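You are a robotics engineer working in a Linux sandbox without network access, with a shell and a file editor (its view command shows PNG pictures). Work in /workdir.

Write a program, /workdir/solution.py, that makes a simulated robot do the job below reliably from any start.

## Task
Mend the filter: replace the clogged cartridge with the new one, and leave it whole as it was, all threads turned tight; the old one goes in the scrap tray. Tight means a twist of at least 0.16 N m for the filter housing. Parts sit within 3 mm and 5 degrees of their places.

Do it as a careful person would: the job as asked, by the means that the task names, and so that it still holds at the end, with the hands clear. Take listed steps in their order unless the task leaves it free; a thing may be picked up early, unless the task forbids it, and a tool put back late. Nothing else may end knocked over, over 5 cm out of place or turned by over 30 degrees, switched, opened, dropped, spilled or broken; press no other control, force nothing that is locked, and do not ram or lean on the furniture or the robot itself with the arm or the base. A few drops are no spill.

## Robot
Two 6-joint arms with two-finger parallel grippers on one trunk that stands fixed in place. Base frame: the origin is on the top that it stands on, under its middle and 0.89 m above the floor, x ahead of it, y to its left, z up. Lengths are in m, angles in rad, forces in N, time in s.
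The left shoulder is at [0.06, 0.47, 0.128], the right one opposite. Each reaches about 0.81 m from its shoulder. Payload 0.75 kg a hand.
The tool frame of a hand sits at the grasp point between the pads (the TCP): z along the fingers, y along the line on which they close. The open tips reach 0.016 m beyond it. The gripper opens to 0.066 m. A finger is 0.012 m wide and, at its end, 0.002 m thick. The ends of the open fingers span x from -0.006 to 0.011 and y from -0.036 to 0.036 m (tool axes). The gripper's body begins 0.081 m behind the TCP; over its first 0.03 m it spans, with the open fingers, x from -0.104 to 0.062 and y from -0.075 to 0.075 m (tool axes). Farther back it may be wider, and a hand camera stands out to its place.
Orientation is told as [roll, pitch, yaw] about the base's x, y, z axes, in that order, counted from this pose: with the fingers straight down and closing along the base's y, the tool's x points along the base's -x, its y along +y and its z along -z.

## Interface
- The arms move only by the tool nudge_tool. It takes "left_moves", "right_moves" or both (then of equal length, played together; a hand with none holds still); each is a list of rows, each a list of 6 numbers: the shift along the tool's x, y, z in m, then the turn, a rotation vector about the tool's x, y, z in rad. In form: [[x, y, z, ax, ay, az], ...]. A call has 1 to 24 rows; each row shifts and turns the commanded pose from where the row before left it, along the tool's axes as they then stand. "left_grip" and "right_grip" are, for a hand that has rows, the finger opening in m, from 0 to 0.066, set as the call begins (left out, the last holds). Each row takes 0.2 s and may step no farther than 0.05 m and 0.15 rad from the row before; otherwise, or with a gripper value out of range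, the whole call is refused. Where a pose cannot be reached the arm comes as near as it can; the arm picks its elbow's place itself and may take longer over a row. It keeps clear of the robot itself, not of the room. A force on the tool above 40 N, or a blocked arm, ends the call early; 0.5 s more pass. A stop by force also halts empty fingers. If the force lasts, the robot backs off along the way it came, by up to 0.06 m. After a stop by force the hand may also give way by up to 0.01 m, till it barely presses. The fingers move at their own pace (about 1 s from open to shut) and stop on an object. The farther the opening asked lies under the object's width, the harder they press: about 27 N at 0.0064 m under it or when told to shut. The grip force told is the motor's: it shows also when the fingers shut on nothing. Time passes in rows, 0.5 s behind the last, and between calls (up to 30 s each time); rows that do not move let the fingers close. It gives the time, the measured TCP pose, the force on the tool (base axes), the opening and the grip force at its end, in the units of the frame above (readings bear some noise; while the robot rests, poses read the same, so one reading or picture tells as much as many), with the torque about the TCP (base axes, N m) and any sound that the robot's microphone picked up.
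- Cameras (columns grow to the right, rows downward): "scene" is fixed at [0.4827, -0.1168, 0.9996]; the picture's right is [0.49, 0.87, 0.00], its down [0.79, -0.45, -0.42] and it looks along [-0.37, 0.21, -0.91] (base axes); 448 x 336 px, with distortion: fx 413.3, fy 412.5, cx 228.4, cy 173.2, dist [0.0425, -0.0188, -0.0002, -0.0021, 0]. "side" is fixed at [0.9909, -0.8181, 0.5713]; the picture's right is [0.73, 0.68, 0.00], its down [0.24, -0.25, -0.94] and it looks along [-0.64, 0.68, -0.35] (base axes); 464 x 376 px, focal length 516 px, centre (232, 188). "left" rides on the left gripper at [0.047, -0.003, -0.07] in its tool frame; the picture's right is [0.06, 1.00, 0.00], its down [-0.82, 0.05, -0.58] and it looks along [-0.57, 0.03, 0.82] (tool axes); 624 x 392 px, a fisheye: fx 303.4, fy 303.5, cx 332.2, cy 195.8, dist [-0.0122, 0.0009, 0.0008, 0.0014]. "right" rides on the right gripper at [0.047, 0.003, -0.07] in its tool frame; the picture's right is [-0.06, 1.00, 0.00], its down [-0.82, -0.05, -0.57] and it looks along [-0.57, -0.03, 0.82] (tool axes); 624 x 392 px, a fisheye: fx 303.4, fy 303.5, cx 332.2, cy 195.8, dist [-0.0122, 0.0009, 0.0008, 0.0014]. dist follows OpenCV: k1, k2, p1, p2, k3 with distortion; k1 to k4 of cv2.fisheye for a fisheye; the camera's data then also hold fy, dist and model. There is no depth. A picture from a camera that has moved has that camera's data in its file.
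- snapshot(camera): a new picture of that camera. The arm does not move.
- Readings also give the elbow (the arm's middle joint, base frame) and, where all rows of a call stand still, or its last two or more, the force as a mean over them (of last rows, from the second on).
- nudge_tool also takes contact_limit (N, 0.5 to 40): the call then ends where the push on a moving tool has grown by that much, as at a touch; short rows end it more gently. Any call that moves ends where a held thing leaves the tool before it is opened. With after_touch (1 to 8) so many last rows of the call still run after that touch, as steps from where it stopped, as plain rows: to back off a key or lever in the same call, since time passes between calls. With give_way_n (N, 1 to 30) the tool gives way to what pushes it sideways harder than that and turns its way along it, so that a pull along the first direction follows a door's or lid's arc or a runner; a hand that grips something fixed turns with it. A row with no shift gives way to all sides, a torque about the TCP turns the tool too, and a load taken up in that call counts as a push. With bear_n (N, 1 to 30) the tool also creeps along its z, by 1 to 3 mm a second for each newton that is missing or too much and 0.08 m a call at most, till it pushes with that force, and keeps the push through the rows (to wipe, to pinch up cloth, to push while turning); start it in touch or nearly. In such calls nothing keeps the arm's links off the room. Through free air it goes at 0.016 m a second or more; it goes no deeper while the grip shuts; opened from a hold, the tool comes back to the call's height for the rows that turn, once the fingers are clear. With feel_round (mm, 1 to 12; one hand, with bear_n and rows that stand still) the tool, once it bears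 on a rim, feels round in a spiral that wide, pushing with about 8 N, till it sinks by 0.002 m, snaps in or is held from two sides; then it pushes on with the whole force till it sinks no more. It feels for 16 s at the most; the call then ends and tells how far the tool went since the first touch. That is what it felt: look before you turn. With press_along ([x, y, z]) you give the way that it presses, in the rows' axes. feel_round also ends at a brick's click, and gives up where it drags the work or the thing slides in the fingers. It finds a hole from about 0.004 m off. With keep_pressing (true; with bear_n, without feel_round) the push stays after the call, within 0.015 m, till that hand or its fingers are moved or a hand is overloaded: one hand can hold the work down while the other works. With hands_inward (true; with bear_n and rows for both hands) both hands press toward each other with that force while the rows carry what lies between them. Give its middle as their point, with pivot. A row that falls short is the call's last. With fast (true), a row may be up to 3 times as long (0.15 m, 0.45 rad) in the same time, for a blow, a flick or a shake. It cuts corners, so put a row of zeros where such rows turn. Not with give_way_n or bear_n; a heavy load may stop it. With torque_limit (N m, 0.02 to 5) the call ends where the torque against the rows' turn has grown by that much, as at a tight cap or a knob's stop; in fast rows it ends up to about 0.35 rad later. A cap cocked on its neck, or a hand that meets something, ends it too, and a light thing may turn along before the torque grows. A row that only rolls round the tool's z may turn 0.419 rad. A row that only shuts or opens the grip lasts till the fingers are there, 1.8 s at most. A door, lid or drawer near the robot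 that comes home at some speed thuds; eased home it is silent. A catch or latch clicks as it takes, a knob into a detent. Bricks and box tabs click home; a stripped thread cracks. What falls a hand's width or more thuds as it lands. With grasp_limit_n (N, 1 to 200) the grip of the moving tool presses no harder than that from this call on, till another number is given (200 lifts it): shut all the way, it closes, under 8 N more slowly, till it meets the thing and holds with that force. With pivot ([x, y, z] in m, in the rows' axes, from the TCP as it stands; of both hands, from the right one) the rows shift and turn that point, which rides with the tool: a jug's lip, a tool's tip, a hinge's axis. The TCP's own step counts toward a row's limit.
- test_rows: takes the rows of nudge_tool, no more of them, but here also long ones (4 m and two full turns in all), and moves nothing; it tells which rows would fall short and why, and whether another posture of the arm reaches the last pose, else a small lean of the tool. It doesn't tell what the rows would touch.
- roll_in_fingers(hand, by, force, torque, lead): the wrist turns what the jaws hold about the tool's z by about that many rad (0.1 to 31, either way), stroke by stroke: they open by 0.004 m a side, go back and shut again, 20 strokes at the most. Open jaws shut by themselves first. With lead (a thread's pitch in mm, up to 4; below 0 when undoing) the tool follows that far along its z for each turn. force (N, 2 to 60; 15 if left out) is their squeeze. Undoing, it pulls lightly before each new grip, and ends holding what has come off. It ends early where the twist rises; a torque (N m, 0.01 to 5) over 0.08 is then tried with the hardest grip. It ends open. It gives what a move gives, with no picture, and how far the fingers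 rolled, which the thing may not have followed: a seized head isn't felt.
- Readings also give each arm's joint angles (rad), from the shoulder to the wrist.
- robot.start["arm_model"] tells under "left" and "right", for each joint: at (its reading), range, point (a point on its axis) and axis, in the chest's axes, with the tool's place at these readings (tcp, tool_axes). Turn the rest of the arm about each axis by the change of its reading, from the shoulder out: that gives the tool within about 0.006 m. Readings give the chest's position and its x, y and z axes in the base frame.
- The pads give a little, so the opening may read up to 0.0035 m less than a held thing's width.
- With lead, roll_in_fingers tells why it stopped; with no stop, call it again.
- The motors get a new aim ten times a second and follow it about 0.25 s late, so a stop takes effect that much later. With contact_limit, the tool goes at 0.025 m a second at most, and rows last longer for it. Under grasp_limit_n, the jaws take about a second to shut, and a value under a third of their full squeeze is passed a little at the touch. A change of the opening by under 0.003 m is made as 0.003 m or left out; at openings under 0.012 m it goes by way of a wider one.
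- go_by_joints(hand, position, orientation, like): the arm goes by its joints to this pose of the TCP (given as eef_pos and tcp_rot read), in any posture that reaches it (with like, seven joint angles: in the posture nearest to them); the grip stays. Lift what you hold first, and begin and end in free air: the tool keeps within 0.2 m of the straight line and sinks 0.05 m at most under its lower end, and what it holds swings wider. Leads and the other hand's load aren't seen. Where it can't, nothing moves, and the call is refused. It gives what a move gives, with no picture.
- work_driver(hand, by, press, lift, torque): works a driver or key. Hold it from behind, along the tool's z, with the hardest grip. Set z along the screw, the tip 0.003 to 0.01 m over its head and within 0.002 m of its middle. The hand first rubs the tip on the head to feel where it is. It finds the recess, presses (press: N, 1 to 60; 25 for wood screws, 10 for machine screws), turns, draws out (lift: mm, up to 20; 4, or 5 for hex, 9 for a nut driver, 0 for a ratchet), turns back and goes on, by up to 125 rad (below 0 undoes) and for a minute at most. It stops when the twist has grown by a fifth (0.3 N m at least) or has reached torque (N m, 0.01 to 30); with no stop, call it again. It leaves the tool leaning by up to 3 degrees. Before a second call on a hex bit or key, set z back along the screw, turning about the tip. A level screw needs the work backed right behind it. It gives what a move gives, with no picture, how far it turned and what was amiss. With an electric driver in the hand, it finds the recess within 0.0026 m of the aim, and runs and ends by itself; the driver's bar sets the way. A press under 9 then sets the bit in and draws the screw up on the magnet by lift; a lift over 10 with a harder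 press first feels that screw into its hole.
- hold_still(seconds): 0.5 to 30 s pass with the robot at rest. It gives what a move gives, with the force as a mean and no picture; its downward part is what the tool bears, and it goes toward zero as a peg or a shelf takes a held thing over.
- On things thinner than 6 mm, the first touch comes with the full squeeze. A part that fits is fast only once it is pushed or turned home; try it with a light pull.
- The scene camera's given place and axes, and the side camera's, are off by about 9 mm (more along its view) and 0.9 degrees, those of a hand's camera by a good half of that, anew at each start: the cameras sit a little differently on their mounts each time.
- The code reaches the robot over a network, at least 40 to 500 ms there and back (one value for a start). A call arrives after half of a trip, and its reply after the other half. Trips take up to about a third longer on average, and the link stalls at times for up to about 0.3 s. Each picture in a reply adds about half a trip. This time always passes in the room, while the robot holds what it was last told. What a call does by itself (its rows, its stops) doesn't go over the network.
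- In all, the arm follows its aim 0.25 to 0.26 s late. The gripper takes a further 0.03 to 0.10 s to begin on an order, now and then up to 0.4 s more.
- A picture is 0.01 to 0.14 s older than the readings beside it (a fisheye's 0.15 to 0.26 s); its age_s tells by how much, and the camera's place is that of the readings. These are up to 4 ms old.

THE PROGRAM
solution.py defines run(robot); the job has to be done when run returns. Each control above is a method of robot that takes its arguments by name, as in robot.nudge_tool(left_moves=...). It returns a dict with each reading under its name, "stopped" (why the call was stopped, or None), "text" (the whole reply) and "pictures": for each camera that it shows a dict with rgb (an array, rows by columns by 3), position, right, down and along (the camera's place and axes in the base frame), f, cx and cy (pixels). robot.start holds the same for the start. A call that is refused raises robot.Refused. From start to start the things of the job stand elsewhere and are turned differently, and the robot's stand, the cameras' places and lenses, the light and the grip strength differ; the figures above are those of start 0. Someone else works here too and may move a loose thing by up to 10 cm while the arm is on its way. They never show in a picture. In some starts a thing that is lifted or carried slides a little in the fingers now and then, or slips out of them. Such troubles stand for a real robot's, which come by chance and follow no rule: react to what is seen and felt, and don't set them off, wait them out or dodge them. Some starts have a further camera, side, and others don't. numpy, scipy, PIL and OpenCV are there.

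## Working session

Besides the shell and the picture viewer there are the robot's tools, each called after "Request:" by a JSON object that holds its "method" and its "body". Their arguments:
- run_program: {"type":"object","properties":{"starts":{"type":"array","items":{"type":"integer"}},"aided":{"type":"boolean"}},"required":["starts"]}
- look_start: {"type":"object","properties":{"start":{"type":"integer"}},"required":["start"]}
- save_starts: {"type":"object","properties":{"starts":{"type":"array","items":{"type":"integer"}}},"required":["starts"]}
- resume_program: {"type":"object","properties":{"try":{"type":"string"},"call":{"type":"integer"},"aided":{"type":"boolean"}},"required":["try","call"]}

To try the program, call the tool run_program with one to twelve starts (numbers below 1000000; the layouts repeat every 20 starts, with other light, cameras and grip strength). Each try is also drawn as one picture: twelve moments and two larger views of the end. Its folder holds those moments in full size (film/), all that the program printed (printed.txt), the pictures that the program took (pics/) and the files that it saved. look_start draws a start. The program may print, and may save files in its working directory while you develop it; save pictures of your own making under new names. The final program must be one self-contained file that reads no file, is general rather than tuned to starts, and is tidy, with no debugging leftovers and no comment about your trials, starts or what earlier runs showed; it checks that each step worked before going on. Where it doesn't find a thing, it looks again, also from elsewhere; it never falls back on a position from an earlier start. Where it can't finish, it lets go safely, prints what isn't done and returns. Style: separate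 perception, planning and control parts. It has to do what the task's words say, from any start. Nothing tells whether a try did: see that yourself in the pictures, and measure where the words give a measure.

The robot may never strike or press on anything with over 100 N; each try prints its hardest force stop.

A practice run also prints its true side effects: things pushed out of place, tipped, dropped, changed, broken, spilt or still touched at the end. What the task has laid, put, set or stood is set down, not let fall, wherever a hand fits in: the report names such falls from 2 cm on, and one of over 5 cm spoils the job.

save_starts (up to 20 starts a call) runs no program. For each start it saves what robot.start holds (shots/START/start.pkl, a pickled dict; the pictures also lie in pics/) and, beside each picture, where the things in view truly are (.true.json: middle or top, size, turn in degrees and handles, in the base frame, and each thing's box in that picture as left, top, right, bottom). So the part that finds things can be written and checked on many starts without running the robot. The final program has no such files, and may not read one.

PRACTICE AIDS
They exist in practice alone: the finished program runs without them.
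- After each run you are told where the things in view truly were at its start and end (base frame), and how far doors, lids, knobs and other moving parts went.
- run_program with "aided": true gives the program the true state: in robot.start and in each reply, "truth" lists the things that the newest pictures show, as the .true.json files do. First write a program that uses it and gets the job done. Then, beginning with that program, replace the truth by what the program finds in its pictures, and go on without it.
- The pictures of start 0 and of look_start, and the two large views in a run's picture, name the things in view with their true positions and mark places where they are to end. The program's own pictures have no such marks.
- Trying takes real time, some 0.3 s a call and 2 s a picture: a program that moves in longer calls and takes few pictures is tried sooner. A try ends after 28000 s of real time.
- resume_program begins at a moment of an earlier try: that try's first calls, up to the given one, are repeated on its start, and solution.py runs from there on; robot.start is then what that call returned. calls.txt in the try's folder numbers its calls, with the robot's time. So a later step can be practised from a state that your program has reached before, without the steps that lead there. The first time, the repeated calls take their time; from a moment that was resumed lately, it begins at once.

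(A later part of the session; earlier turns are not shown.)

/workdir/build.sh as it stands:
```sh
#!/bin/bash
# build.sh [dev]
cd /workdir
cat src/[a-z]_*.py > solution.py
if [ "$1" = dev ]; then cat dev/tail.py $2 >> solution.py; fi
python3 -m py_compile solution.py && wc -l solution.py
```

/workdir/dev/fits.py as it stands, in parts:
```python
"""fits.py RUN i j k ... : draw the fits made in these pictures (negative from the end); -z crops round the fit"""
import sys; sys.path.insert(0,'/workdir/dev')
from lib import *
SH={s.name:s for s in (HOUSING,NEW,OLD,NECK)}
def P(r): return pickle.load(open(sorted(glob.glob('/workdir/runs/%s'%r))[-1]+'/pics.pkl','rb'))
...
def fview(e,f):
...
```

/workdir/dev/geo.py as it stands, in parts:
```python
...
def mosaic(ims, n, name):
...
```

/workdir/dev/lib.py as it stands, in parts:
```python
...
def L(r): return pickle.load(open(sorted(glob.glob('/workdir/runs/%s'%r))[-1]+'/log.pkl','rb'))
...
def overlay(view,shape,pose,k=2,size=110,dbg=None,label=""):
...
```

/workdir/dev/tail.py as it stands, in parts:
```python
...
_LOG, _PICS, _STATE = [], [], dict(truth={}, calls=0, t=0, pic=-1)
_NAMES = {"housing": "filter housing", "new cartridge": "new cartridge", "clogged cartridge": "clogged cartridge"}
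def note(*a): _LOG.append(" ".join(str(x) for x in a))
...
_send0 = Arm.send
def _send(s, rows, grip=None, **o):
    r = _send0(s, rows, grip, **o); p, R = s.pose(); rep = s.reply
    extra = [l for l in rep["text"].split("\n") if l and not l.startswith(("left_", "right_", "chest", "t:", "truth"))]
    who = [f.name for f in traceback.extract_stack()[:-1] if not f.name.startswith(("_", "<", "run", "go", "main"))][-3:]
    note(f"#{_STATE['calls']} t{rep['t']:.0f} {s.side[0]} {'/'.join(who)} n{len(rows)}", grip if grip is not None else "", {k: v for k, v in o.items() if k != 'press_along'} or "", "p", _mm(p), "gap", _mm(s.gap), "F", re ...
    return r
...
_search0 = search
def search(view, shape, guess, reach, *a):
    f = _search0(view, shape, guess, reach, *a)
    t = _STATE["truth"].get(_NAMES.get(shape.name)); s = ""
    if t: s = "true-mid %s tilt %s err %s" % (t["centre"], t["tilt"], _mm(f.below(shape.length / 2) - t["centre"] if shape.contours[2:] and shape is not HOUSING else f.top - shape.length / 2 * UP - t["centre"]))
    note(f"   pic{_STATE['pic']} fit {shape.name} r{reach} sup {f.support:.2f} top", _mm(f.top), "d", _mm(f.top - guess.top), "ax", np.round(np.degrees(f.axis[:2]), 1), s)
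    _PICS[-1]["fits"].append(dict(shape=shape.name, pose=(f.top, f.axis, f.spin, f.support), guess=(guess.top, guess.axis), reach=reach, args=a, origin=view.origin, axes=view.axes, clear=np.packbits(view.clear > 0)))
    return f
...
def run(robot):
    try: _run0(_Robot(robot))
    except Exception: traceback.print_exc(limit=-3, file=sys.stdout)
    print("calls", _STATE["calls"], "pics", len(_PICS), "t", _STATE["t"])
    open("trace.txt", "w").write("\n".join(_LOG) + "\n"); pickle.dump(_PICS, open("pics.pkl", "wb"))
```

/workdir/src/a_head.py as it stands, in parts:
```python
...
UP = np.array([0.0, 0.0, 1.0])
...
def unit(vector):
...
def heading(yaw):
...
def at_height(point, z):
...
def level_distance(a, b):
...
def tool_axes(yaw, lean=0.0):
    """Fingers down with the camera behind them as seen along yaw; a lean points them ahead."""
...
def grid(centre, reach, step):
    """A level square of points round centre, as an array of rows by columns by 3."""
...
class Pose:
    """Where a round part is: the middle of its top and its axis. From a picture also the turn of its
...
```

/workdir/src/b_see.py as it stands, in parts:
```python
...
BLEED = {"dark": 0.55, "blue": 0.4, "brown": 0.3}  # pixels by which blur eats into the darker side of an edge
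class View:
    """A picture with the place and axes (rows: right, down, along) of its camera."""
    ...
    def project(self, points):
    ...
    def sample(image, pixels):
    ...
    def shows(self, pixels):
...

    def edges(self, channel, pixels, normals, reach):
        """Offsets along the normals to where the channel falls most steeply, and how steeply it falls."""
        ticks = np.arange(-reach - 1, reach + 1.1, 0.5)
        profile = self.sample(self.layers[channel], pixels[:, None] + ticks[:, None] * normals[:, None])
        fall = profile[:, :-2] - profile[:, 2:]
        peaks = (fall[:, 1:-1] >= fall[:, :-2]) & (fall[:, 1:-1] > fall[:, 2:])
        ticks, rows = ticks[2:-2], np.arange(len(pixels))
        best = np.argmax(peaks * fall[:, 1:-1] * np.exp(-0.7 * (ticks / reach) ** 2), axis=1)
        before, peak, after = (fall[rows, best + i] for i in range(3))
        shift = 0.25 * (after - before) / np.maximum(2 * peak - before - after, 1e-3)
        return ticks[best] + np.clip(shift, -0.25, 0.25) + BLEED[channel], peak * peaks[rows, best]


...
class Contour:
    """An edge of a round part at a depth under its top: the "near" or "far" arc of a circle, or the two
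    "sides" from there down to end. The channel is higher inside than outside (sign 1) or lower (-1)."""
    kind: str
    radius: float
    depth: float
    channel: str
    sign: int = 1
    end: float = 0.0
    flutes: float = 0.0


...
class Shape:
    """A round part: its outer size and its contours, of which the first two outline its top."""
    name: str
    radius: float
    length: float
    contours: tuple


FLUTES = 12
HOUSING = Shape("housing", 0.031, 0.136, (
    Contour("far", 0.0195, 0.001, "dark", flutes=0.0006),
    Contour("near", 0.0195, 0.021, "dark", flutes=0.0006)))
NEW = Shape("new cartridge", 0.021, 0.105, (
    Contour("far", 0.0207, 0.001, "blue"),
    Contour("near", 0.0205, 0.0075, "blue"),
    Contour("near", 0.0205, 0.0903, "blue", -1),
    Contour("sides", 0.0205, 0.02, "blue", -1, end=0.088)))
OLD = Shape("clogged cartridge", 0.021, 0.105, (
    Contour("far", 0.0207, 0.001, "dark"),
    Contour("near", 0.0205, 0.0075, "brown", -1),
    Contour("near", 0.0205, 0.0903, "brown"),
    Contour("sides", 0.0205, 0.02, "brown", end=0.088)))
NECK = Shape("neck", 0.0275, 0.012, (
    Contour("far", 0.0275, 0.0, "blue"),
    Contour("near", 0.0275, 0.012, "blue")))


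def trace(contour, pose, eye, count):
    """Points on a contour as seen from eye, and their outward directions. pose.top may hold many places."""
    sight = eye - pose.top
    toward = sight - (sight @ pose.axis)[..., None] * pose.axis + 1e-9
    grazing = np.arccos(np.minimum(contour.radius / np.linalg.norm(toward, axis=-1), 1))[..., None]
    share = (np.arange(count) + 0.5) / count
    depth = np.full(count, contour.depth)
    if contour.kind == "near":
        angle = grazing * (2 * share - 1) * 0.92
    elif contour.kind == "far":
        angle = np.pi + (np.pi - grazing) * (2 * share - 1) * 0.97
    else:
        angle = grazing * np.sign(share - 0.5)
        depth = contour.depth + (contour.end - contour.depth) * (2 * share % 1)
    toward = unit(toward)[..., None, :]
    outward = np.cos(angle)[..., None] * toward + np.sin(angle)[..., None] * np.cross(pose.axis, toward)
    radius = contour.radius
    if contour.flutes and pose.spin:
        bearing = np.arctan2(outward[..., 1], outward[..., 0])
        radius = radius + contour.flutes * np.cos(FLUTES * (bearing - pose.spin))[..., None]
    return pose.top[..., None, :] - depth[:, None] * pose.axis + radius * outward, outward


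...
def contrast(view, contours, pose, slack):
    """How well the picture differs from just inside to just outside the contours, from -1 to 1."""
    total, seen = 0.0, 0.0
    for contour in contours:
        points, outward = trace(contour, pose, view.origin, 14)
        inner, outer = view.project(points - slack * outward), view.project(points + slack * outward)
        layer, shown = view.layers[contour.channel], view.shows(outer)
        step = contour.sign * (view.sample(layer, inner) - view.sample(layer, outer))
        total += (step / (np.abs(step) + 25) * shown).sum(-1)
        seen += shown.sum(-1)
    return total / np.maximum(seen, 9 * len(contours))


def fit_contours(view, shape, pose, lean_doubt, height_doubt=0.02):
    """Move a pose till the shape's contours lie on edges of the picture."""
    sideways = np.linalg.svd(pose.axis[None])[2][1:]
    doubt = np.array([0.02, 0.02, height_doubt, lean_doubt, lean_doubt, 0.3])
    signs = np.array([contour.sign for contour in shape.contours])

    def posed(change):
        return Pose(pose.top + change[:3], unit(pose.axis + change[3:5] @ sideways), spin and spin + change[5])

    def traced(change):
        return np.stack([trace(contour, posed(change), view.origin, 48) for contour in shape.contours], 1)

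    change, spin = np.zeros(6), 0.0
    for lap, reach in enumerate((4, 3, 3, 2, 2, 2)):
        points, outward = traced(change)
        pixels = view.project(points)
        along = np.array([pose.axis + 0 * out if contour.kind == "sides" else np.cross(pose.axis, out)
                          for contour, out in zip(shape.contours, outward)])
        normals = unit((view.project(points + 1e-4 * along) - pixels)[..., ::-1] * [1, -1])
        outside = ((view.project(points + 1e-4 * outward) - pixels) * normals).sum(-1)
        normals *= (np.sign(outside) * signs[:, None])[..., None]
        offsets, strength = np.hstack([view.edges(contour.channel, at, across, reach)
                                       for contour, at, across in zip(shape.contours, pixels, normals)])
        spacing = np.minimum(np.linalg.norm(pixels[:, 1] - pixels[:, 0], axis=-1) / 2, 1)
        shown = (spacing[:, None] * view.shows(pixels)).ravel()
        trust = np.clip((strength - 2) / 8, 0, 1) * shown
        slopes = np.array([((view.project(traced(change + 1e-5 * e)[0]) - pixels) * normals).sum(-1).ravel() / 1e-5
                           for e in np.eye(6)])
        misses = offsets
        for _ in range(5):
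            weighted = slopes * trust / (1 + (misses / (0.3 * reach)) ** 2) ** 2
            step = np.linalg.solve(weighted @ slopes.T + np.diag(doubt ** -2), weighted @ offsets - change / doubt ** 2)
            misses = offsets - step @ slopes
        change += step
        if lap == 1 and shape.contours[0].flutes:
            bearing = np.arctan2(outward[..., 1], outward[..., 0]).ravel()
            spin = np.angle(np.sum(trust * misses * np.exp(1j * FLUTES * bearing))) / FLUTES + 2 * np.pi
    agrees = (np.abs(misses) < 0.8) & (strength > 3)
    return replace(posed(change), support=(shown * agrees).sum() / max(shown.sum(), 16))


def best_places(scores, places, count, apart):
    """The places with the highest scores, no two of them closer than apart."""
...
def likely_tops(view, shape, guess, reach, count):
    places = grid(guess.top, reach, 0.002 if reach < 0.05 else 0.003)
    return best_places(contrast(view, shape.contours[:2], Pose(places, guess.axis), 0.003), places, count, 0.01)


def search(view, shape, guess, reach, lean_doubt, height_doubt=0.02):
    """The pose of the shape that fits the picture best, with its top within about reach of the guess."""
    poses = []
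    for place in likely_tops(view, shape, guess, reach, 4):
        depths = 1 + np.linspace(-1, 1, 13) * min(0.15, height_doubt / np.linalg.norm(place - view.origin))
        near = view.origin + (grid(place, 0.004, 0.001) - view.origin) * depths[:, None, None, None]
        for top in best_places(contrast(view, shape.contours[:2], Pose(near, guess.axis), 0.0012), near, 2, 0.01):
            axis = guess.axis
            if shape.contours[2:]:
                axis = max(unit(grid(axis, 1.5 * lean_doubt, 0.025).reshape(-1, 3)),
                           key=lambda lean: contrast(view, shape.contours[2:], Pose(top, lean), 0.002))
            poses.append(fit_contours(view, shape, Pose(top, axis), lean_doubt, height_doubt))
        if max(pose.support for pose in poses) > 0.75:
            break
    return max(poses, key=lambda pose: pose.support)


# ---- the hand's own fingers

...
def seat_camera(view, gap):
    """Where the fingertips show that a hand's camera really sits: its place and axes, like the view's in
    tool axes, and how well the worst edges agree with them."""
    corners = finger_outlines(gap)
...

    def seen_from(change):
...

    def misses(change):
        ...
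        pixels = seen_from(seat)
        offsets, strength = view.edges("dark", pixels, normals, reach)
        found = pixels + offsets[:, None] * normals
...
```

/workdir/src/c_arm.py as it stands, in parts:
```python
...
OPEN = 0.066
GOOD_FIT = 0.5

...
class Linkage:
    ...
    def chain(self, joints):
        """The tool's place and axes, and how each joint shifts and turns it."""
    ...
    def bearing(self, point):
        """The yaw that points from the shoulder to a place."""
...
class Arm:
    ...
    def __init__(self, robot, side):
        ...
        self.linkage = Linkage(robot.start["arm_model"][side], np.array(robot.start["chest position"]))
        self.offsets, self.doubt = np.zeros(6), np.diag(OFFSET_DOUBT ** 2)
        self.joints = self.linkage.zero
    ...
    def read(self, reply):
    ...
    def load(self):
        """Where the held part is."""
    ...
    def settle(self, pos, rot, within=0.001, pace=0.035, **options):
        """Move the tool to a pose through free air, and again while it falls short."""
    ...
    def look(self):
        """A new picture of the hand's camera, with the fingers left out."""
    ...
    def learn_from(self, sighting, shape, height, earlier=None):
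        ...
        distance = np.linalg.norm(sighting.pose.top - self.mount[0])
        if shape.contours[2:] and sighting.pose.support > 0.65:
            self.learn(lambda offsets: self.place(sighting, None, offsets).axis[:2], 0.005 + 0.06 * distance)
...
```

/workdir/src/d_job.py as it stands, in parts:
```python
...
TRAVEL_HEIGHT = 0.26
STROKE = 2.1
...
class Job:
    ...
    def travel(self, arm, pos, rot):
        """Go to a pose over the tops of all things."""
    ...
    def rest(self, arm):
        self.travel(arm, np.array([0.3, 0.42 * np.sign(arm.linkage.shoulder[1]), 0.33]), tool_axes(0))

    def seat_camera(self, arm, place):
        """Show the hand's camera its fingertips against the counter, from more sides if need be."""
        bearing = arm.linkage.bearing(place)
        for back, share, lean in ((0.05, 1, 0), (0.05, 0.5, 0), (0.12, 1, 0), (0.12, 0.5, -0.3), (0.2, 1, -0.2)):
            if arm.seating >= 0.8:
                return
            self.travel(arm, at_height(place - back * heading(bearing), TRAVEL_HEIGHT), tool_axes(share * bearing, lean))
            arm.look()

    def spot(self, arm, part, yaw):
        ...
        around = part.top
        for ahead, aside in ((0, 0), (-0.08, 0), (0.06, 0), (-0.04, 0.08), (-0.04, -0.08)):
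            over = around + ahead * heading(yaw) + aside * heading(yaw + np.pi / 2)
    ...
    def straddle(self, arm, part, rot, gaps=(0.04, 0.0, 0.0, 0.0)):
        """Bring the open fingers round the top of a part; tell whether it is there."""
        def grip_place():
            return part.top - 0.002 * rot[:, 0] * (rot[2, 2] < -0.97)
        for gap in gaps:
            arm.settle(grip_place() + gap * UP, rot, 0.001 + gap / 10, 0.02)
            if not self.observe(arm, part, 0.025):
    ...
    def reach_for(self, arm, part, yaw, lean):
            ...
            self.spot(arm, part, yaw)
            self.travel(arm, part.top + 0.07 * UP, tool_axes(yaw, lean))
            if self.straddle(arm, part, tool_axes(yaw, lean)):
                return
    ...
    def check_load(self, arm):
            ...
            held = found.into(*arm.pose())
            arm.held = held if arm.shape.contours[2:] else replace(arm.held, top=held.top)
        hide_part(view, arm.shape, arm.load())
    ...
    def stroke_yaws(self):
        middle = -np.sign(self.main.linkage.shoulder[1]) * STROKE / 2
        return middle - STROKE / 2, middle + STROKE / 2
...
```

View /workdir/v/m.png

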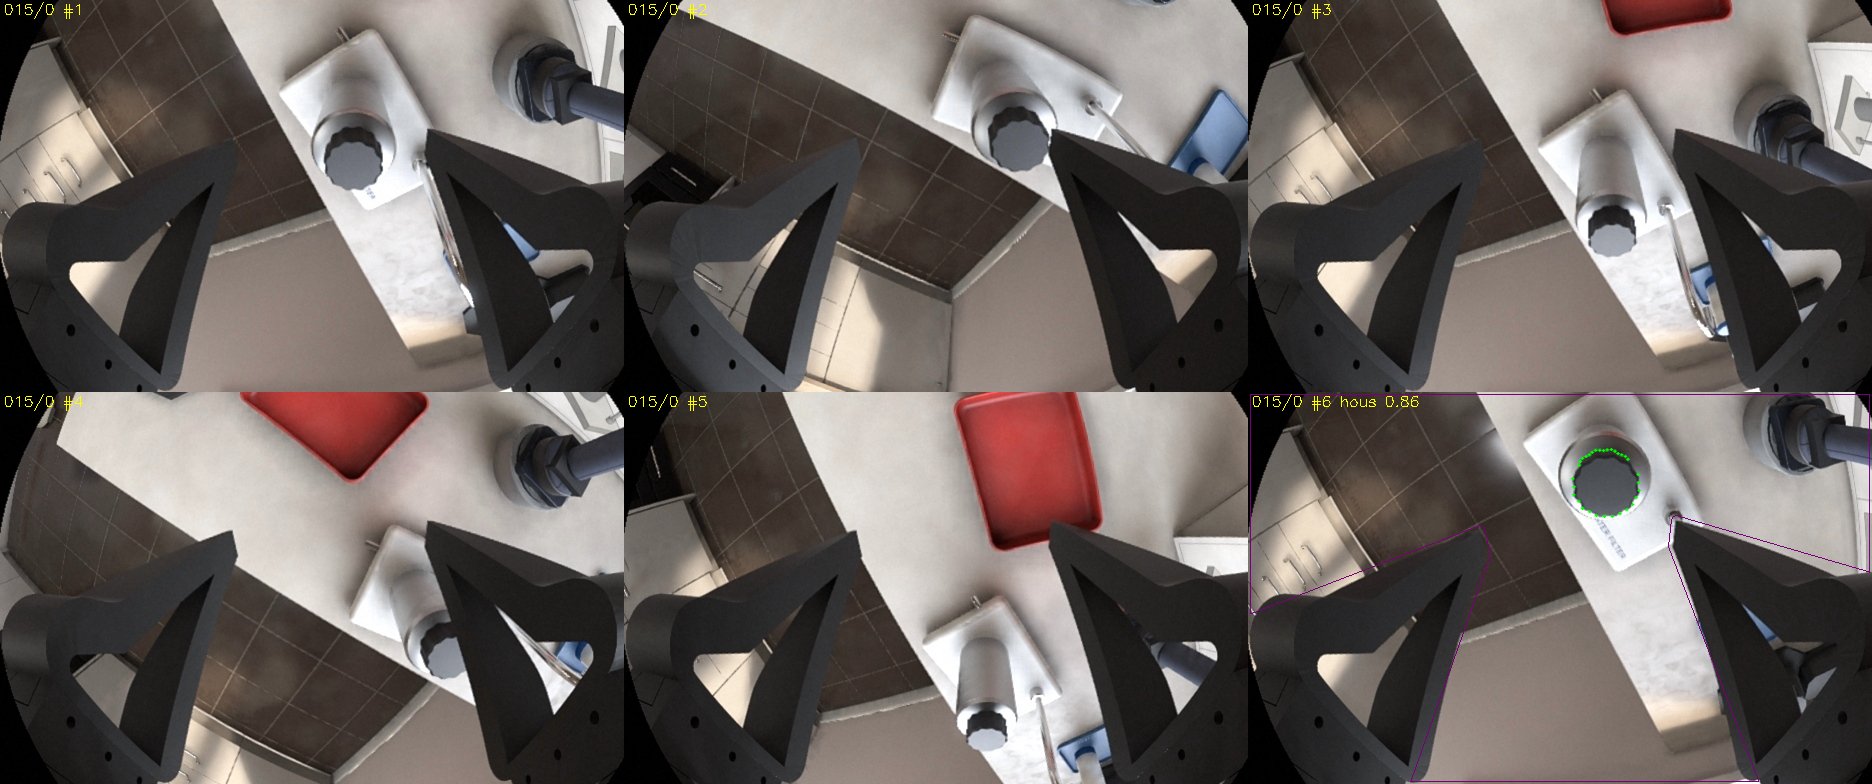

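```bash
cd /workdir && python3 - <<'E'
import re
s=open('src/b_see.py').read()
s=s.replace('''    def edges(self, channel, pixels, normals, reach):
        """Offsets along the normals to where the channel falls most steeply, and how steeply it falls."""
        ticks = np.arange(-reach - 1, reach + 1.1, 0.5)
        profile = self.sample(self.layers[channel], pixels[:, None] + ticks[:, None] * normals[:, None])
        fall = profile[:, :-2] - profile[:, 2:]
        peaks''','''    def edges(self, channel, sign, pixels, normals, reach):
        """Offsets along the normals to where the channel falls (sign 1), rises (-1) or changes (0) most
        steeply, and how steeply."""
        ticks = np.arange(-reach - 1, reach + 1.1, 0.5)
        profile = self.sample(self.layers[channel], pixels[:, None] + ticks[:, None] * normals[:, None])
        signed = profile[:, :-2] - profile[:, 2:]
        fall = sign * signed if sign else np.abs(signed)
        peaks''')
s=s.replace('''        return ticks[best] + np.clip(shift, -0.25, 0.25) + BLEED[channel], peak * peaks[rows, best]''','''        bleed = BLEED[channel] * np.sign(signed[rows, best + 1])
        return ticks[best] + np.clip(shift, -0.25, 0.25) + bleed, peak * peaks[rows, best]''')
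s=s.replace('''The channel is higher inside than outside (sign 1) or lower (-1)."""''','''The channel is higher inside than outside (sign 1), lower (-1) or either."""''')
s=s.replace('''    """A round part: its outer size and its contours, of which the first two outline its top."""
    name: str
    radius: float
    length: float
    contours: tuple
''','''    """A round part: its outer size, the contours of its head and those of its body, which show its lean."""
    name: str
    radius: float
    length: float
    head: tuple
    body: tuple = ()

    @property
    def contours(self):
        return self.head + self.body
''')
a=s.index('HOUSING = Shape'); b=s.index('def trace')
s=s[:a]+'''HOUSING = Shape("housing", 0.031, 0.136, (
    Contour("far", 0.0195, 0.002, "dark", 0, flutes=0.0006),
    Contour("near", 0.0176, 0.0, "dark", -1, flutes=0.0006),
    Contour("sides", 0.0196, 0.005, "dark", end=0.019),
    Contour("near", 0.0195, 0.022, "dark", flutes=0.0006),
    Contour("near", 0.0287, 0.0255, "dark")), (
    Contour("sides", 0.031, 0.035, "dark", 0, end=0.13),))
NEW = Shape("new cartridge", 0.021, 0.105, (
    Contour("far", 0.0207, 0.001, "blue"),
    Contour("near", 0.0205, 0.0075, "blue")), (
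    Contour("near", 0.0205, 0.0903, "blue", -1),
    Contour("sides", 0.0205, 0.02, "blue", -1, end=0.088)))
OLD = Shape("clogged cartridge", 0.021, 0.105, (
    Contour("far", 0.0207, 0.001, "dark", 0),
    Contour("near", 0.0205, 0.0075, "brown", -1)), (
    Contour("near", 0.0205, 0.0903, "brown"),
    Contour("sides", 0.0205, 0.02, "brown", end=0.088)))
NECK = Shape("neck", 0.0275, 0.012, (
    Contour("far", 0.0275, 0.0, "blue"),
    Contour("near", 0.0275, 0.012, "blue")))


'''+s[b:]
s=s.replace('''        step = contour.sign * (view.sample(layer, inner) - view.sample(layer, outer))
''','''        step = view.sample(layer, inner) - view.sample(layer, outer)
        step = contour.sign * step if contour.sign else np.abs(step)
''')
s=s.replace('''    signs = np.array([contour.sign for contour in shape.contours])
''','')
s=s.replace('''        normals *= (np.sign(outside) * signs[:, None])[..., None]
        offsets, strength = np.hstack([view.edges(contour.channel, at, across, reach)''','''        normals *= np.sign(outside)[..., None]
        offsets, strength = np.hstack([view.edges(contour.channel, contour.sign, at, across, reach)''')
s=s.replace('''            spin = np.angle(np.sum(trust * misses * np.exp(1j * FLUTES * bearing))) / FLUTES + 2 * np.pi''','''            fluted = np.repeat([contour.flutes for contour in shape.contours], 48)
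            spin = np.angle(np.sum(fluted * trust * misses * np.exp(1j * FLUTES * bearing))) / FLUTES + 2 * np.pi''')
s=s.replace('shape.contours[:2]','shape.head').replace('shape.contours[2:]','shape.body')
s=s.replace('view.edges("dark", pixels, normals, reach)','view.edges("dark", 1, pixels, normals, reach)')
open('src/b_see.py','w').write(s)
for f in ('src/c_arm.py','src/d_job.py','dev/tail.py'):
    s=open(f).read().replace('shape.contours[2:]','shape.body'); open(f,'w').write(s)
E
cat > dev/cal.py <<'E'
import sys; sys.path.insert(0,'/workdir/dev')
from fits import *
import lib
def resp(data,c):
    tot=[]
    for v,pose in data:
        pts,out=trace(c,pose,v.origin,48); px=v.project(pts)
        al=pose.axis+0*out if c.kind=='sides' else np.cross(pose.axis,out)
        n=unit((v.project(pts+1e-4*al)-px)[...,::-1]*[1,-1]); n*=np.sign(((v.project(pts+1e-4*out)-px)*n).sum(-1))[:,None]
        off,st=v.edges(c.channel,c.sign,px,n,3); sh=v.shows(px)
        tot.append((np.exp(-off**2/2)*np.clip((st-2)/8,0,1)*sh).sum()/max(sh.sum(),10))
    return np.array(tot)
def tune(data,c,step=.0002):
    best=resp(data,c).mean()
    while True:
        cands=[replace(c,radius=c.radius+a*step,depth=c.depth+b*step*(c.kind!='sides')) for a in(-1,0,1) for b in(-3,-2,-1,0,1,2,3) if (a or b) and (c.kind!='sides' or b==0)]
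        sc=[resp(data,x).mean() for x in cands]
        if max(sc)<=best: return c,best
        c,best=cands[int(np.argmax(sc))],max(sc)
E
python3 - <<'E'
import sys; sys.path.insert(0,'/workdir/dev')
from cal import *
raw=[]
for r,idx in (('015_start8',[2,3,4,6,9,13]),('015_start0',[6,7,8,12,22,23]),('015_start1',[2,3,4,17,18,19])):
    ps=P(r)
    for i in idx:
        e=ps[i]; f=e['fits'][-1]; raw.append((fview(e,f),Pose(*f['guess']),f['args']))
H=HOUSING
t=time.time(); poses=[search(v,H,g,0.025,*a) for v,g,a in raw]; print(time.time()-t)
for it in range(4):
    data=[(v,p) for (v,g,a),p in zip(raw,poses)]
    print([round(p.support,2) for p in poses])
    data=data+[data[i] for i in (10,11,16,17)]*2
    cs=[tune(data,c) for c in H.contours]; print([(c.kind,round(c.radius,4),round(c.depth,4),round(b,2)) for c,b in cs])
    H=replace(H,head=tuple(c for c,b in cs[:5]),body=tuple(c for c,b in cs[5:]))
    poses=[fit_contours(v,H,p,*a) for (v,g,a),p in zip(raw,poses)]
for (v,g,a),p in zip(raw,poses): print((p.top-g.top)*1000,np.degrees(p.axis[:2]),[round(resp([(v,p)],c)[0],2) for c in H.contours])
mosaic([overlay(v,H,p,1.5,110) for (v,g,a),p in zip(raw,poses)],6,'v/m.png')
E
```

```text
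4.907923221588135
[np.float64(0.59), np.float64(0.4), np.float64(0.5), np.float64(0.67), np.float64(0.68), np.float64(0.7), np.float64(0.79), np.float64(0.57), np.float64(0.67), np.float64(0.54), np.float64(0.76), np.float64(0.57), np.float64(0.73), np.float64(0.4), np.float64(0.69), np.float64(0.71), np.float64(0.79), np.float64(0.58)]
[('far', 0.0193, 0.0018, np.float64(0.74)), ('near', 0.0176, 0.0, np.float64(0.84)), ('sides', 0.0198, 0.005, np.float64(0.79)), ('near', 0.0193, 0.0224, np.float64(0.49)), ('near', 0.0291, 0.0233, np.float64(0.51)), ('sides', 0.031, 0.035, np.float64(0.62))]
[np.float64(0.56), np.float64(0.42), np.float64(0.69), np.float64(0.72), np.float64(0.69), np.float64(0.72), np.float64(0.81), np.float64(0.51), np.float64(0.69), np.float64(0.58), np.float64(0.8), np.float64(0.73), np.float64(0.73), np.float64(0.5), np.float64(0.76), np.float64(0.73), np.float64(0.88), np.float64(0.7)]
[('far', 0.0193, 0.0018, np.float64(0.75)), ('near', 0.0176, 0.0, np.float64(0.87)), ('sides', 0.0198, 0.005, np.float64(0.83)), ('near', 0.0193, 0.0222, np.float64(0.51)), ('near', 0.0291, 0.0235, np.float64(0.54)), ('sides', 0.031, 0.035, np.float64(0.64))]
[np.float64(0.56), np.float64(0.44), np.float64(0.67), np.float64(0.69), np.float64(0.7), np.float64(0.69), np.float64(0.82), np.float64(0.51), np.float64(0.69), np.float64(0.59), np.float64(0.79), np.float64(0.75), np.float64(0.73), np.float64(0.67), np.float64(0.76), np.float64(0.74), np.float64(0.88), np.float64(0.72)]
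[('far', 0.0193, 0.0018, np.float64(0.75)), ('near', 0.0176, 0.0, np.float64(0.89)), ('sides', 0.0198, 0.005, np.float64(0.84)), ('near', 0.0193, 0.0222, np.float64(0.51)), ('near', 0.0291, 0.0235, np.float64(0.54)), ('sides', 0.031, 0.035, np.float64(0.64))]
[np.float64(0.56), np.float64(0.43), np.float64(0.67), np.float64(0.7), np.float64(0.69), np.float64(0.7), np.float64(0.81), np.float64(0.51), np.float64(0.68), np.float64(0.6), np.float64(0.79), np.float64(0.75), np.float64(0.72), np.float64(0.66), np.float64(0.77), np.float64(0.73), np.float64(0.89), np.float64(0.72)]
[('far', 0.0193, 0.0018, np.float64(0.75)), ('near', 0.0176, 0.0, np.float64(0.89)), ('sides', 0.0198, 0.005, np.float64(0.83)), ('near', 0.0193, 0.0222, np.float64(0.51)), ('near', 0.0291, 0.0235, np.float64(0.54)), ('sides', 0.031, 0.035, np.float64(0.64))]
[-10.673   -6.9931  -1.7414] [1.5102 4.7693] [np.float64(0.73), np.float64(0.98), np.float64(0.3), np.float64(0.23), np.float64(0.05), np.float64(0.83)]
[ 3.7077 -2.3165 -2.7796] [4.9137 3.934 ] [np.float64(0.52), np.float64(0.79), np.float64(0.84), np.float64(0.25), np.float64(0.02), np.float64(0.48)]
[ 1.5664 -0.8528  0.6712] [ 1.4875 -0.3893] [np.float64(0.94), np.float64(0.91), np.float64(0.71), np.float64(0.53), np.float64(0.48), np.float64(0.23)]
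[ 0.1531 -0.1159  1.0417] [-0.0184 -0.0735] [np.float64(0.97), np.float64(0.94), np.float64(0.82), np.float64(0.28), np.float64(0.78), np.float64(0.34)]
[0.2235 0.4315 2.3851] [ 0.1158 -0.1127] [np.float64(0.95), np.float64(0.94), np.float64(0.73), np.float64(0.26), np.float64(0.75), np.float64(0.39)]
[ 0.001  -0.5475  2.1432] [-0.0106 -0.1033] [np.float64(0.97), np.float64(0.97), np.float64(0.69), np.float64(0.24), np.float64(0.78), np.float64(0.43)]
[-11.8133   6.0693   1.3195] [ 2.5113 -0.2374] [np.float64(0.96), np.float64(0.97), np.float64(0.91), np.float64(0.63), np.float64(0.71), np.float64(0.49)]
[ 2.7784 -0.0662 -0.7624] [-0.2874 -4.9604] [np.float64(0.73), np.float64(0.98), np.float64(0.03), np.float64(0.15), np.float64(0.01), np.float64(0.92)]
[-0.9841 -0.7153  1.4587] [ 0.0167 -0.478 ] [np.float64(0.88), np.float64(0.97), np.float64(0.8), np.float64(0.27), np.float64(0.76), np.float64(0.32)]
[-0.5775  0.069   2.3315] [-0.3876 -1.3983] [np.float64(0.7), np.float64(0.1), np.float64(0.86), np.float64(0.65), np.float64(0.64), np.float64(0.49)]
[0.4503 1.7163 2.5085] [-0.0671 -0.1588] [np.float64(0.8), np.float64(0.95), np.float64(0.98), np.float64(0.75), np.float64(0.42), np.float64(0.93)]
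[-0.7654 -1.0623  1.59  ] [-0.1048 -0.38  ] [np.float64(0.49), np.float64(0.94), np.float64(0.97), np.float64(0.51), np.float64(0.68), np.float64(0.93)]
[-13.2454   0.7837  -3.3592] [ 0.5509 -1.0326] [np.float64(0.92), np.float64(0.75), np.float64(0.91), np.float64(0.84), np.float64(0.24), np.float64(0.42)]
[ 0.6448 -0.1218  0.0946] [ 0.9631 -0.3254] [np.float64(0.93), np.float64(0.74), np.float64(0.89), np.float64(0.75), np.float64(0.31), np.float64(0.28)]
[-0.1362  1.5248  0.8576] [0.2821 0.1689] [np.float64(0.96), np.float64(0.89), np.float64(0.86), np.float64(0.75), np.float64(0.4), np.float64(0.25)]
[0.3053 0.1126 1.2916] [-0.5504 -0.4777] [np.float64(0.92), np.float64(0.74), np.float64(0.75), np.float64(0.74), np.float64(0.59), np.float64(0.25)]
[-0.9973  0.2988  2.1932] [0.5237 0.0117] [np.float64(0.79), np.float64(0.98), np.float64(0.96), np.float64(0.7), np.float64(0.65), np.float64(0.93)]
[0.5362 0.409  1.0903] [ 0.5488 -0.0495] [np.float64(0.38), np.float64(0.98), np.float64(0.96), np.float64(0.28), np.float64(0.76), np.float64(0.73)]
```

View /workdir/v/m.png

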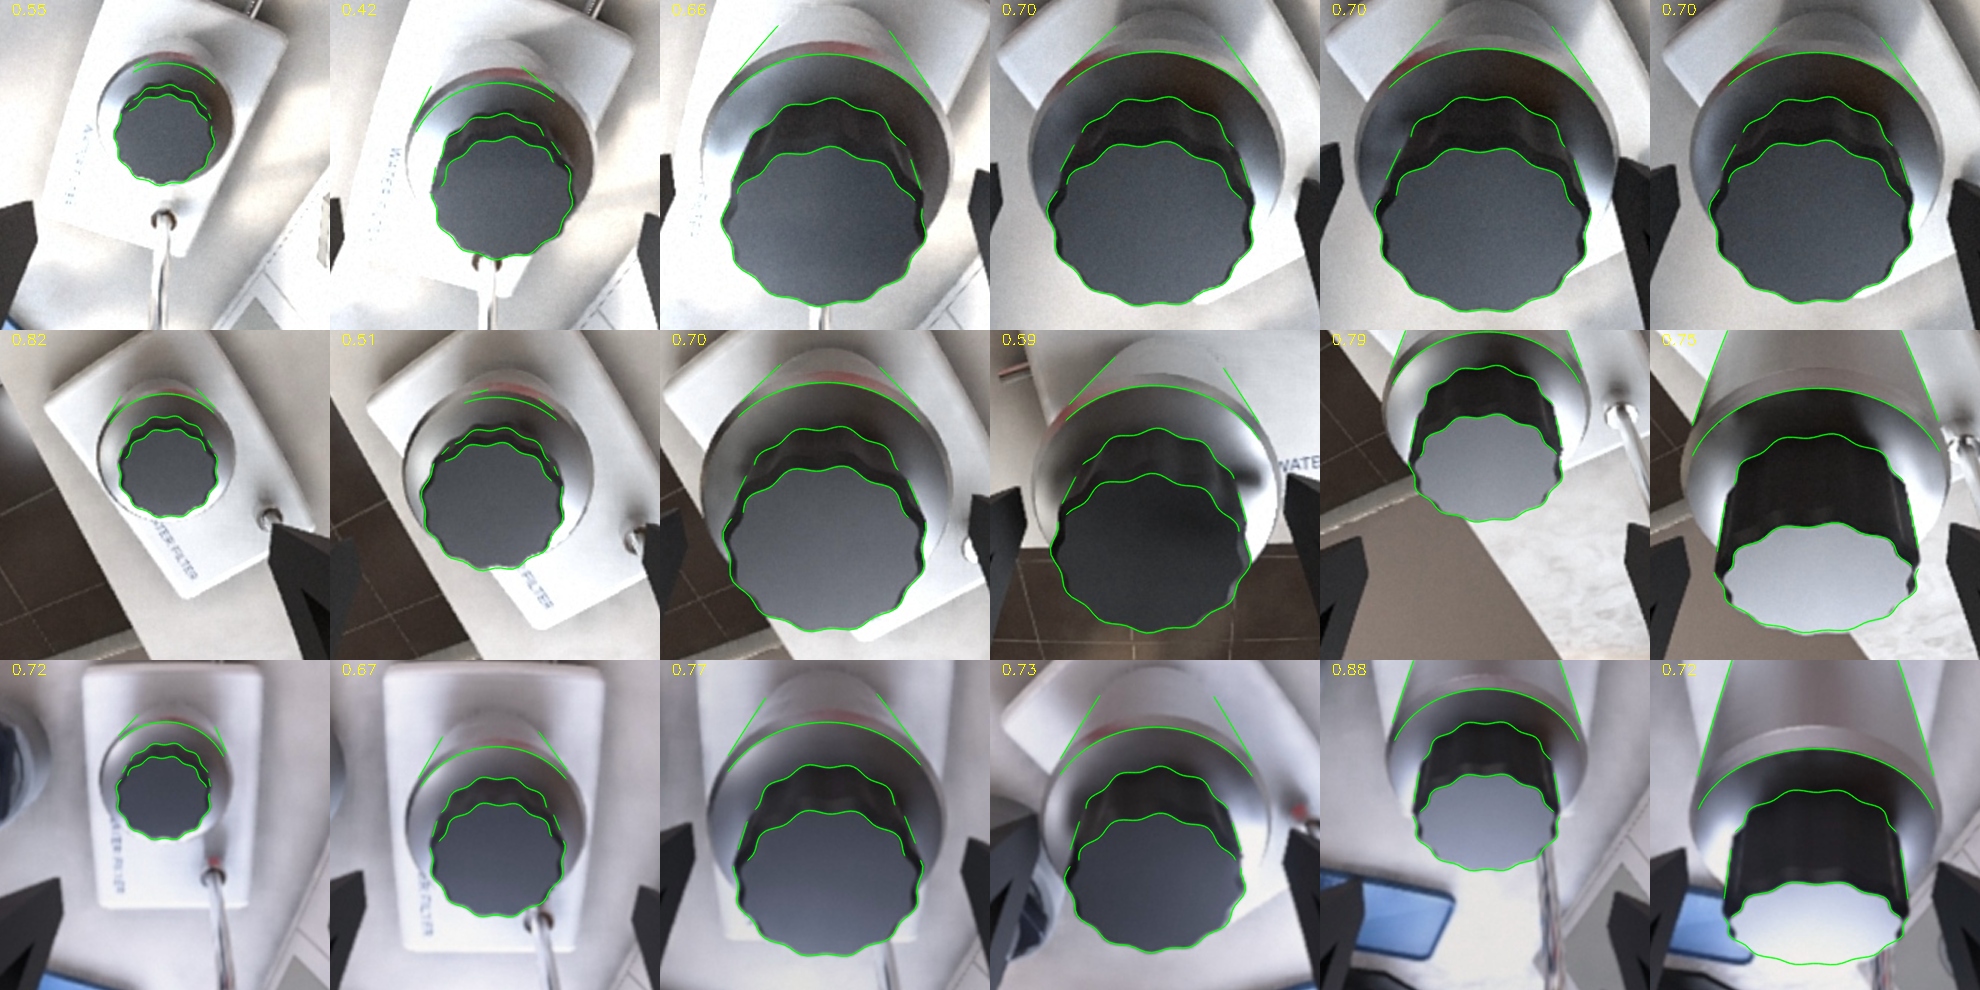

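```bash
cd /workdir && python3 - <<'E'
s=open('src/b_see.py').read()
a=s.index('HOUSING = Shape'); b=s.index('NEW = Shape')
s=s[:a]+'''HOUSING = Shape("housing", 0.031, 0.136, (
    Contour("far", 0.0193, 0.0018, "dark", 0, flutes=0.0006),
    Contour("near", 0.0176, 0.0, "dark", -1, flutes=0.0006),
    Contour("sides", 0.0198, 0.005, "dark", end=0.019),
    Contour("near", 0.0193, 0.0222, "dark", flutes=0.0006),
    Contour("near", 0.0291, 0.0235, "dark")), (
    Contour("sides", 0.031, 0.035, "dark", 0, end=0.13),))
'''+s[b:]
a=s.index('def search('); b=s.index("# ---- the hand's own")
s=s[:a]+'''def search(view, shape, guess, reach, lean_doubt, height_doubt=0.02):
    """The pose of the shape that fits the picture best, with its top within about reach of the guess."""
    leans, poses = unit(grid(guess.axis, 1.5 * lean_doubt, 0.025).reshape(-1, 3)), []
    for place in likely_tops(view, shape, guess, reach, 4):
        depths = 1 + np.linspace(-1, 1, 13) * min(0.15, height_doubt / np.linalg.norm(place - view.origin))
        near = view.origin + (grid(place, 0.004, 0.001) - view.origin) * depths[:, None, None, None]
        for top in best_places(contrast(view, shape.head, Pose(near, guess.axis), 0.001), near, 2, 0.01):
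            poses.append(fit_contours(view, shape, Pose(top, guess.axis), lean_doubt, height_doubt))
            if shape.body and poses[-1].support < 0.75:
                axis = max(leans, key=lambda lean: contrast(view, shape.contours, Pose(top, lean), 0.0015))
                poses.append(fit_contours(view, shape, Pose(top, axis), lean_doubt, height_doubt))
        if max(pose.support for pose in poses) > 0.65:
            break
    return fit_contours(view, shape, max(poses, key=lambda pose: pose.support), lean_doubt, height_doubt)


'''+s[b:]
open('src/b_see.py','w').write(s)
s=open('src/d_job.py').read()
s=s.replace('''        bearing = arm.linkage.bearing(place)
        for back, share, lean in ((0.05, 1, 0), (0.05, 0.5, 0), (0.12, 1, 0), (0.12, 0.5, -0.3), (0.2, 1, -0.2)):
            if arm.seating >= 0.8:
                return
            self.travel(arm, at_height(place - back * heading(bearing), TRAVEL_HEIGHT), tool_axes(share * bearing, lean))
            arm.look()
''','''        for back, yaw in ((0.04, 1.9), (0.04, 1.3), (0.12, 2.1), (0.12, 1.5), (0.04, 0.7), (0.12, 0.9)):
            if arm.seating >= 0.8:
                return
            over = place - back * heading(arm.linkage.bearing(place))
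            self.travel(arm, at_height(over, TRAVEL_HEIGHT - 0.02), tool_axes(yaw * arm.inward))
            arm.look()
''')
s=s.replace("((0, 0), (-0.08, 0), (0.06, 0), (-0.04, 0.08), (-0.04, -0.08))","((-0.035, 0), (-0.11, 0), (0.04, 0), (-0.05, 0.08), (-0.05, -0.08))")
s=s.replace("np.array([0.3, 0.42 * np.sign(arm.linkage.shoulder[1]), 0.33])","np.array([0.3, -0.42 * arm.inward, 0.33])")
s=s.replace("middle = -np.sign(self.main.linkage.shoulder[1]) * STROKE / 2","middle = self.main.inward * STROKE / 2")
s=s.replace("arm.settle(grip_place() + gap * UP, rot, 0.001 + gap / 10, 0.02)","arm.settle(grip_place() - gap * tool_axes(yaw, 0.4)[:, 2], rot, 0.001 + gap / 10, 0.02)")
s=s.replace('''        def grip_place():''','''        yaw = np.arctan2(-rot[1, 0], -rot[0, 0])

        def grip_place():''')
s=s.replace("            self.travel(arm, part.top + 0.07 * UP, tool_axes(yaw, lean))\n","")
s=s.replace("arm.held = held if arm.shape.body else replace(arm.held, top=held.top)","arm.held = held")
open('src/d_job.py','w').write(s)
s=open('src/c_arm.py').read()
s=s.replace('''        self.offsets, self.doubt = np.zeros(6)''','''        self.inward = -np.sign(self.linkage.shoulder[1])
        self.offsets, self.doubt = np.zeros(6)''')
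open('src/c_arm.py','w').write(s)
s=open('dev/tail.py').read()
s=s.replace('''    r = _send0(s, rows, grip, **o); p, R''','''    q0, a1 = s.joints, s.aim
    r = _send0(s, rows, grip, **o); _MOVES.append(dict(side=s.side, q0=q0, aim=a1, q1=s.joints, n=len(rows), o=o, grip=grip, stop=r, held=s.held is not None, trailing=s.trailing, ft=np.r_[s.reply[s.side + "_ft_force"], s.reply[s.side + "_ft_torque"]], J=s.linkage.chain(s.joints)[2], call=_STATE["calls"]))
    p, R''')
s=s.replace('_NAMES = {','_MOVES = []\n_NAMES = {').replace('''pickle.dump(_PICS, open("pics.pkl", "wb"))''','''pickle.dump(_PICS, open("pics.pkl", "wb")); pickle.dump(_MOVES, open("moves.pkl", "wb"))''')
open('dev/tail.py','w').write(s)
E
cat > dev/refit.py <<'E'
"""refit.py RUNGLOB [shape-prefix]: redo all recorded searches with the present code"""
import sys; sys.path.insert(0,'/workdir/dev')
from fits import *
from multiprocessing import Pool
def one(d):
    out=[]
    for i,e in enumerate(pickle.load(open(d+'/pics.pkl','rb'))):
        for f in e['fits']:
            if len(sys.argv)>2 and not f['shape'].startswith(sys.argv[2]): continue
            p=search(fview(e,f),SH[f['shape']],Pose(*f['guess']),f['reach'],*f['args'])
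            out.append('%d:%d>%d%s'%(i,f['pose'][3]*100,p.support*100,'' if np.linalg.norm(p.top-f['pose'][0])<.003 else '(%dmm)'%(1000*np.linalg.norm(p.top-f['pose'][0]))))
    return d.split('/')[-1]+' '+' '.join(out)
if __name__=='__main__':
    with Pool(2) as pool:
        for l in pool.imap(one,sorted(glob.glob('/workdir/runs/'+sys.argv[1]))): print(l)
E
python3 dev/refit.py '015*' && python3 - <<'E'
import sys; sys.path.insert(0,'/workdir/dev')
from lib import *
import json
out=[]
for st in range(20):
    s=pickle.load(open('shots/%d/start.pkl'%st,'rb')); T=json.load(open(glob.glob('shots/%d/pics/*scene.true.json'%st)[0]))
    T=T if isinstance(T,list) else T.get('things',T); h=[t for t in T if t['name']=='filter housing']
    if not h: continue
    p=likely_tops(View(s['pictures']['scene']),HOUSING,Pose(np.array([.2,0,.161]),UP),.18,3)
    out.append((st,[int(level_distance(x,h[0]['centre'])*1000) for x in p]))
print(out)
for r in sorted(glob.glob('runs/013_start*')):
    try: e=L(r[5:])[0]
    except Exception as x: continue
    p=likely_tops(View(e['pic']),HOUSING,Pose(np.array([.2,0,.161]),UP),.18,3); print(r,[int(level_distance(x,e['truth']['filter housing']['centre'])*1000) for x in p],end='; ')
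E
./build.sh dev
```

```text
015_start0 6:85>81 7:82>80 8:57>68 9:59>70 10:67>57 11:70>57 12:66>60 13:71>55 14:69>57 15:72>26(6mm) 16:76>58 17:71>53 18:69>55 19:73>59 20:76>54 21:75>59 22:75>79 23:20>74(10mm)
015_start1 2:95>71 3:92>67 4:90>75 5:96>74 6:97>74 7:95>72 8:90>70 9:88>74 10:92>76 11:92>75 12:88>70 13:94>74 14:87>70 15:85>70 16:95>74 17:86>73 18:81>88 19:22>72(32mm)
015_start8 2:83>69 3:74>65 4:75>66 5:83>71 6:68>70 7:65>70 8:56>69 9:66>70 10:64>67 11:68>71 12:71>73 13:38>69
[(0, [9, 150, 5]), (1, [11, 23, 173]), (2, [17, 13, 144]), (3, [13, 13, 6]), (4, [18, 237, 249]), (5, [9, 184, 203]), (6, [18, 11, 264]), (7, [14, 26, 154]), (8, [7, 17, 24]), (9, [4, 213, 224]), (10, [19, 191, 208]), (11, [18, 121, 147]), (12, [11, 231, 242]), (13, [19, 153, 30]), (14, [14, 190, 222]), (15, [30, 189, 177]), (16, [12, 138, 229]), (17, [14, 22, 123]), (18, [18, 7, 26]), (19, [10, 1, 226])]
runs/013_start0 [3, 150, 147]; runs/013_start10 [19, 164, 150]; runs/013_start16 [12, 138, 140]; runs/013_start18 [18, 7, 26]; runs/013_start19 [10, 1, 226]; runs/013_start2 [13, 20, 144]; runs/013_start4 [18, 21, 210]; runs/013_start5 [9, 7, 203]; runs/013_start7 [14, 155, 26]; 1021 solution.py
```

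```bash
cd /workdir && python3 - <<'E'
s=open('src/b_see.py').read()
s=s.replace('''    leans, poses = unit(grid(guess.axis, 1.5 * lean_doubt, 0.025).reshape(-1, 3)), []
''','''    leans = unit(grid(guess.axis, 1.5 * lean_doubt, 0.025).reshape(-1, 3))
    poses = [fit_contours(view, shape, guess, lean_doubt, height_doubt)]
''')
open('src/b_see.py','w').write(s)
s=open('src/c_arm.py').read()
s=s.replace('GOOD_FIT = 0.5','GOOD_FIT = 0.45')
open('src/c_arm.py','w').write(s)
E
python3 dev/refit.py '015_start0'; ./build.sh dev
```

```text
015_start0 6:85>81 7:82>80 8:57>68 9:59>70 10:67>57 11:70>57 12:66>58 13:71>55 14:69>57 15:72>56 16:76>58 17:71>53 18:69>56 19:73>59 20:76>54 21:75>59 22:75>79 23:20>75(10mm)
1022 solution.py
```

Request:
{"method": "run_program", "body": {"starts": [0,8,1], "aided": true}}

```text
start 0: the program ran to its end; ended at 364 s after 216 calls; force stops 0; side effects: none; picture: runs/016_start0/film.png
truly, at the start (base frame, m): water filter base middle [0.204, 0.009, 0.098], turned 99.0 degrees; new cartridge middle [0.124, 0.279, 0.057], turned 98.0 degrees; filter housing middle [0.212, -0.037, 0.093], turned 99.0 degrees; scrap top [0.075, -0.234, 0.004], turned 81.0 degrees; scrap tray middle [0.075, -0.234, 0.015], turned 81.0 degrees; blue saucer tray middle [0.086, 0.273, 0.006], turned 98.0 degrees
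truly, at the end (base frame, m): water filter base middle [0.204, 0.009, 0.098], turned 99.0 degrees; new cartridge middle [0.215, -0.045, 0.091], turned 27.0 degrees; filter housing middle [0.236, -0.224, 0.068], turned -156.0 degrees; clogged cartridge middle [0.081, -0.231, 0.057], turned 114.0 degrees; scrap top [0.075, -0.234, 0.004], turned 81.0 degrees; scrap tray middle [0.075, -0.234, 0.015], turned 81.0 degrees; blue saucer tray middle [0.086, 0.273, 0.006], turned 98.0 degrees; water filter leaflet middle [-0.21, 0.107, 0.133], turned 99.0 degrees
Stopped: the new cartridge doesn't go into the neck. Not done: fit the new cartridge; put the housing back; turn the housing tight.
calls 216 pics 44 t 364.2

start 8: the program ran to its end; ended at 380 s after 218 calls; force stops 0; side effects: none; picture: runs/016_start8/film.png
truly, at the start (base frame, m): water filter base middle [0.262, -0.024, 0.098], turned -82.0 degrees; new cartridge middle [0.155, -0.275, 0.057], turned -120.0 degrees; filter housing middle [0.255, 0.022, 0.093], turned -82.0 degrees; scrap top [0.171, 0.239, 0.004], turned -92.0 degrees; water filter leaflet middle [0.492, -0.077, 0.133], turned -88.0 degrees; blue saucer tray middle [0.188, -0.294, 0.006], turned -120.0 degrees; scrap tray middle [0.171, 0.239, 0.015], turned -92.0 degrees
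truly, at the end (base frame, m): water filter base middle [0.262, -0.024, 0.098], turned -82.0 degrees; new cartridge middle [0.255, 0.022, 0.078], turned -52.0 degrees; filter housing middle [0.114, 0.087, 0.068], turned 152.0 degrees; clogged cartridge middle [0.172, 0.25, 0.057], turned -77.0 degrees; scrap top [0.171, 0.239, 0.004], turned -92.0 degrees; water filter leaflet middle [0.492, -0.077, 0.133], turned -88.0 degrees; scrap tray middle [0.171, 0.239, 0.015], turned -92.0 degrees; blue saucer tray middle [0.188, -0.294, 0.006], turned -120.0 degrees
Stopped: the new cartridge doesn't go into the neck. Not done: fit the new cartridge; put the housing back; turn the housing tight.
calls 218 pics 39 t 379.6

start 1: the program ran to its end; ended at 162 s after 127 calls; force stops 0; side effects: none; picture: runs/016_start1/film.png
truly, at the start (base frame, m): water filter base middle [0.148, -0.011, 0.098], turned -77.0 degrees; new cartridge middle [0.042, -0.251, 0.057], turned -97.0 degrees; filter housing middle [0.138, 0.034, 0.093], turned -77.0 degrees; scrap top [0.121, 0.268, 0.004], turned -68.0 degrees; water filter leaflet middle [0.368, -0.096, 0.133], turned -93.0 degrees; scrap tray middle [0.121, 0.268, 0.015], turned -68.0 degrees; blue saucer tray middle [0.079, -0.255, 0.006], turned -97.0 degrees
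truly, at the end (base frame, m): water filter base middle [0.148, -0.011, 0.098], turned -77.0 degrees; new cartridge middle [0.042, -0.251, 0.057], turned -97.0 degrees; filter housing middle [0.138, 0.034, 0.102], turned 44.0 degrees; scrap top [0.121, 0.268, 0.004], turned -68.0 degrees; water filter leaflet middle [0.368, -0.096, 0.133], turned -93.0 degrees; scrap tray middle [0.121, 0.268, 0.015], turned -68.0 degrees; blue saucer tray middle [0.079, -0.255, 0.006], turned -97.0 degrees
Stopped: the left arm was stopped: stopped in row 4 (left hand): the held thing left the tool; the commanded pose is now the measured one. Not done: take the housing off; put the clogged cartridge in the scrap tray; fit the new cartridge; put the housing back; turn the housing tight.
calls 127 pics 23 t 161.9
```

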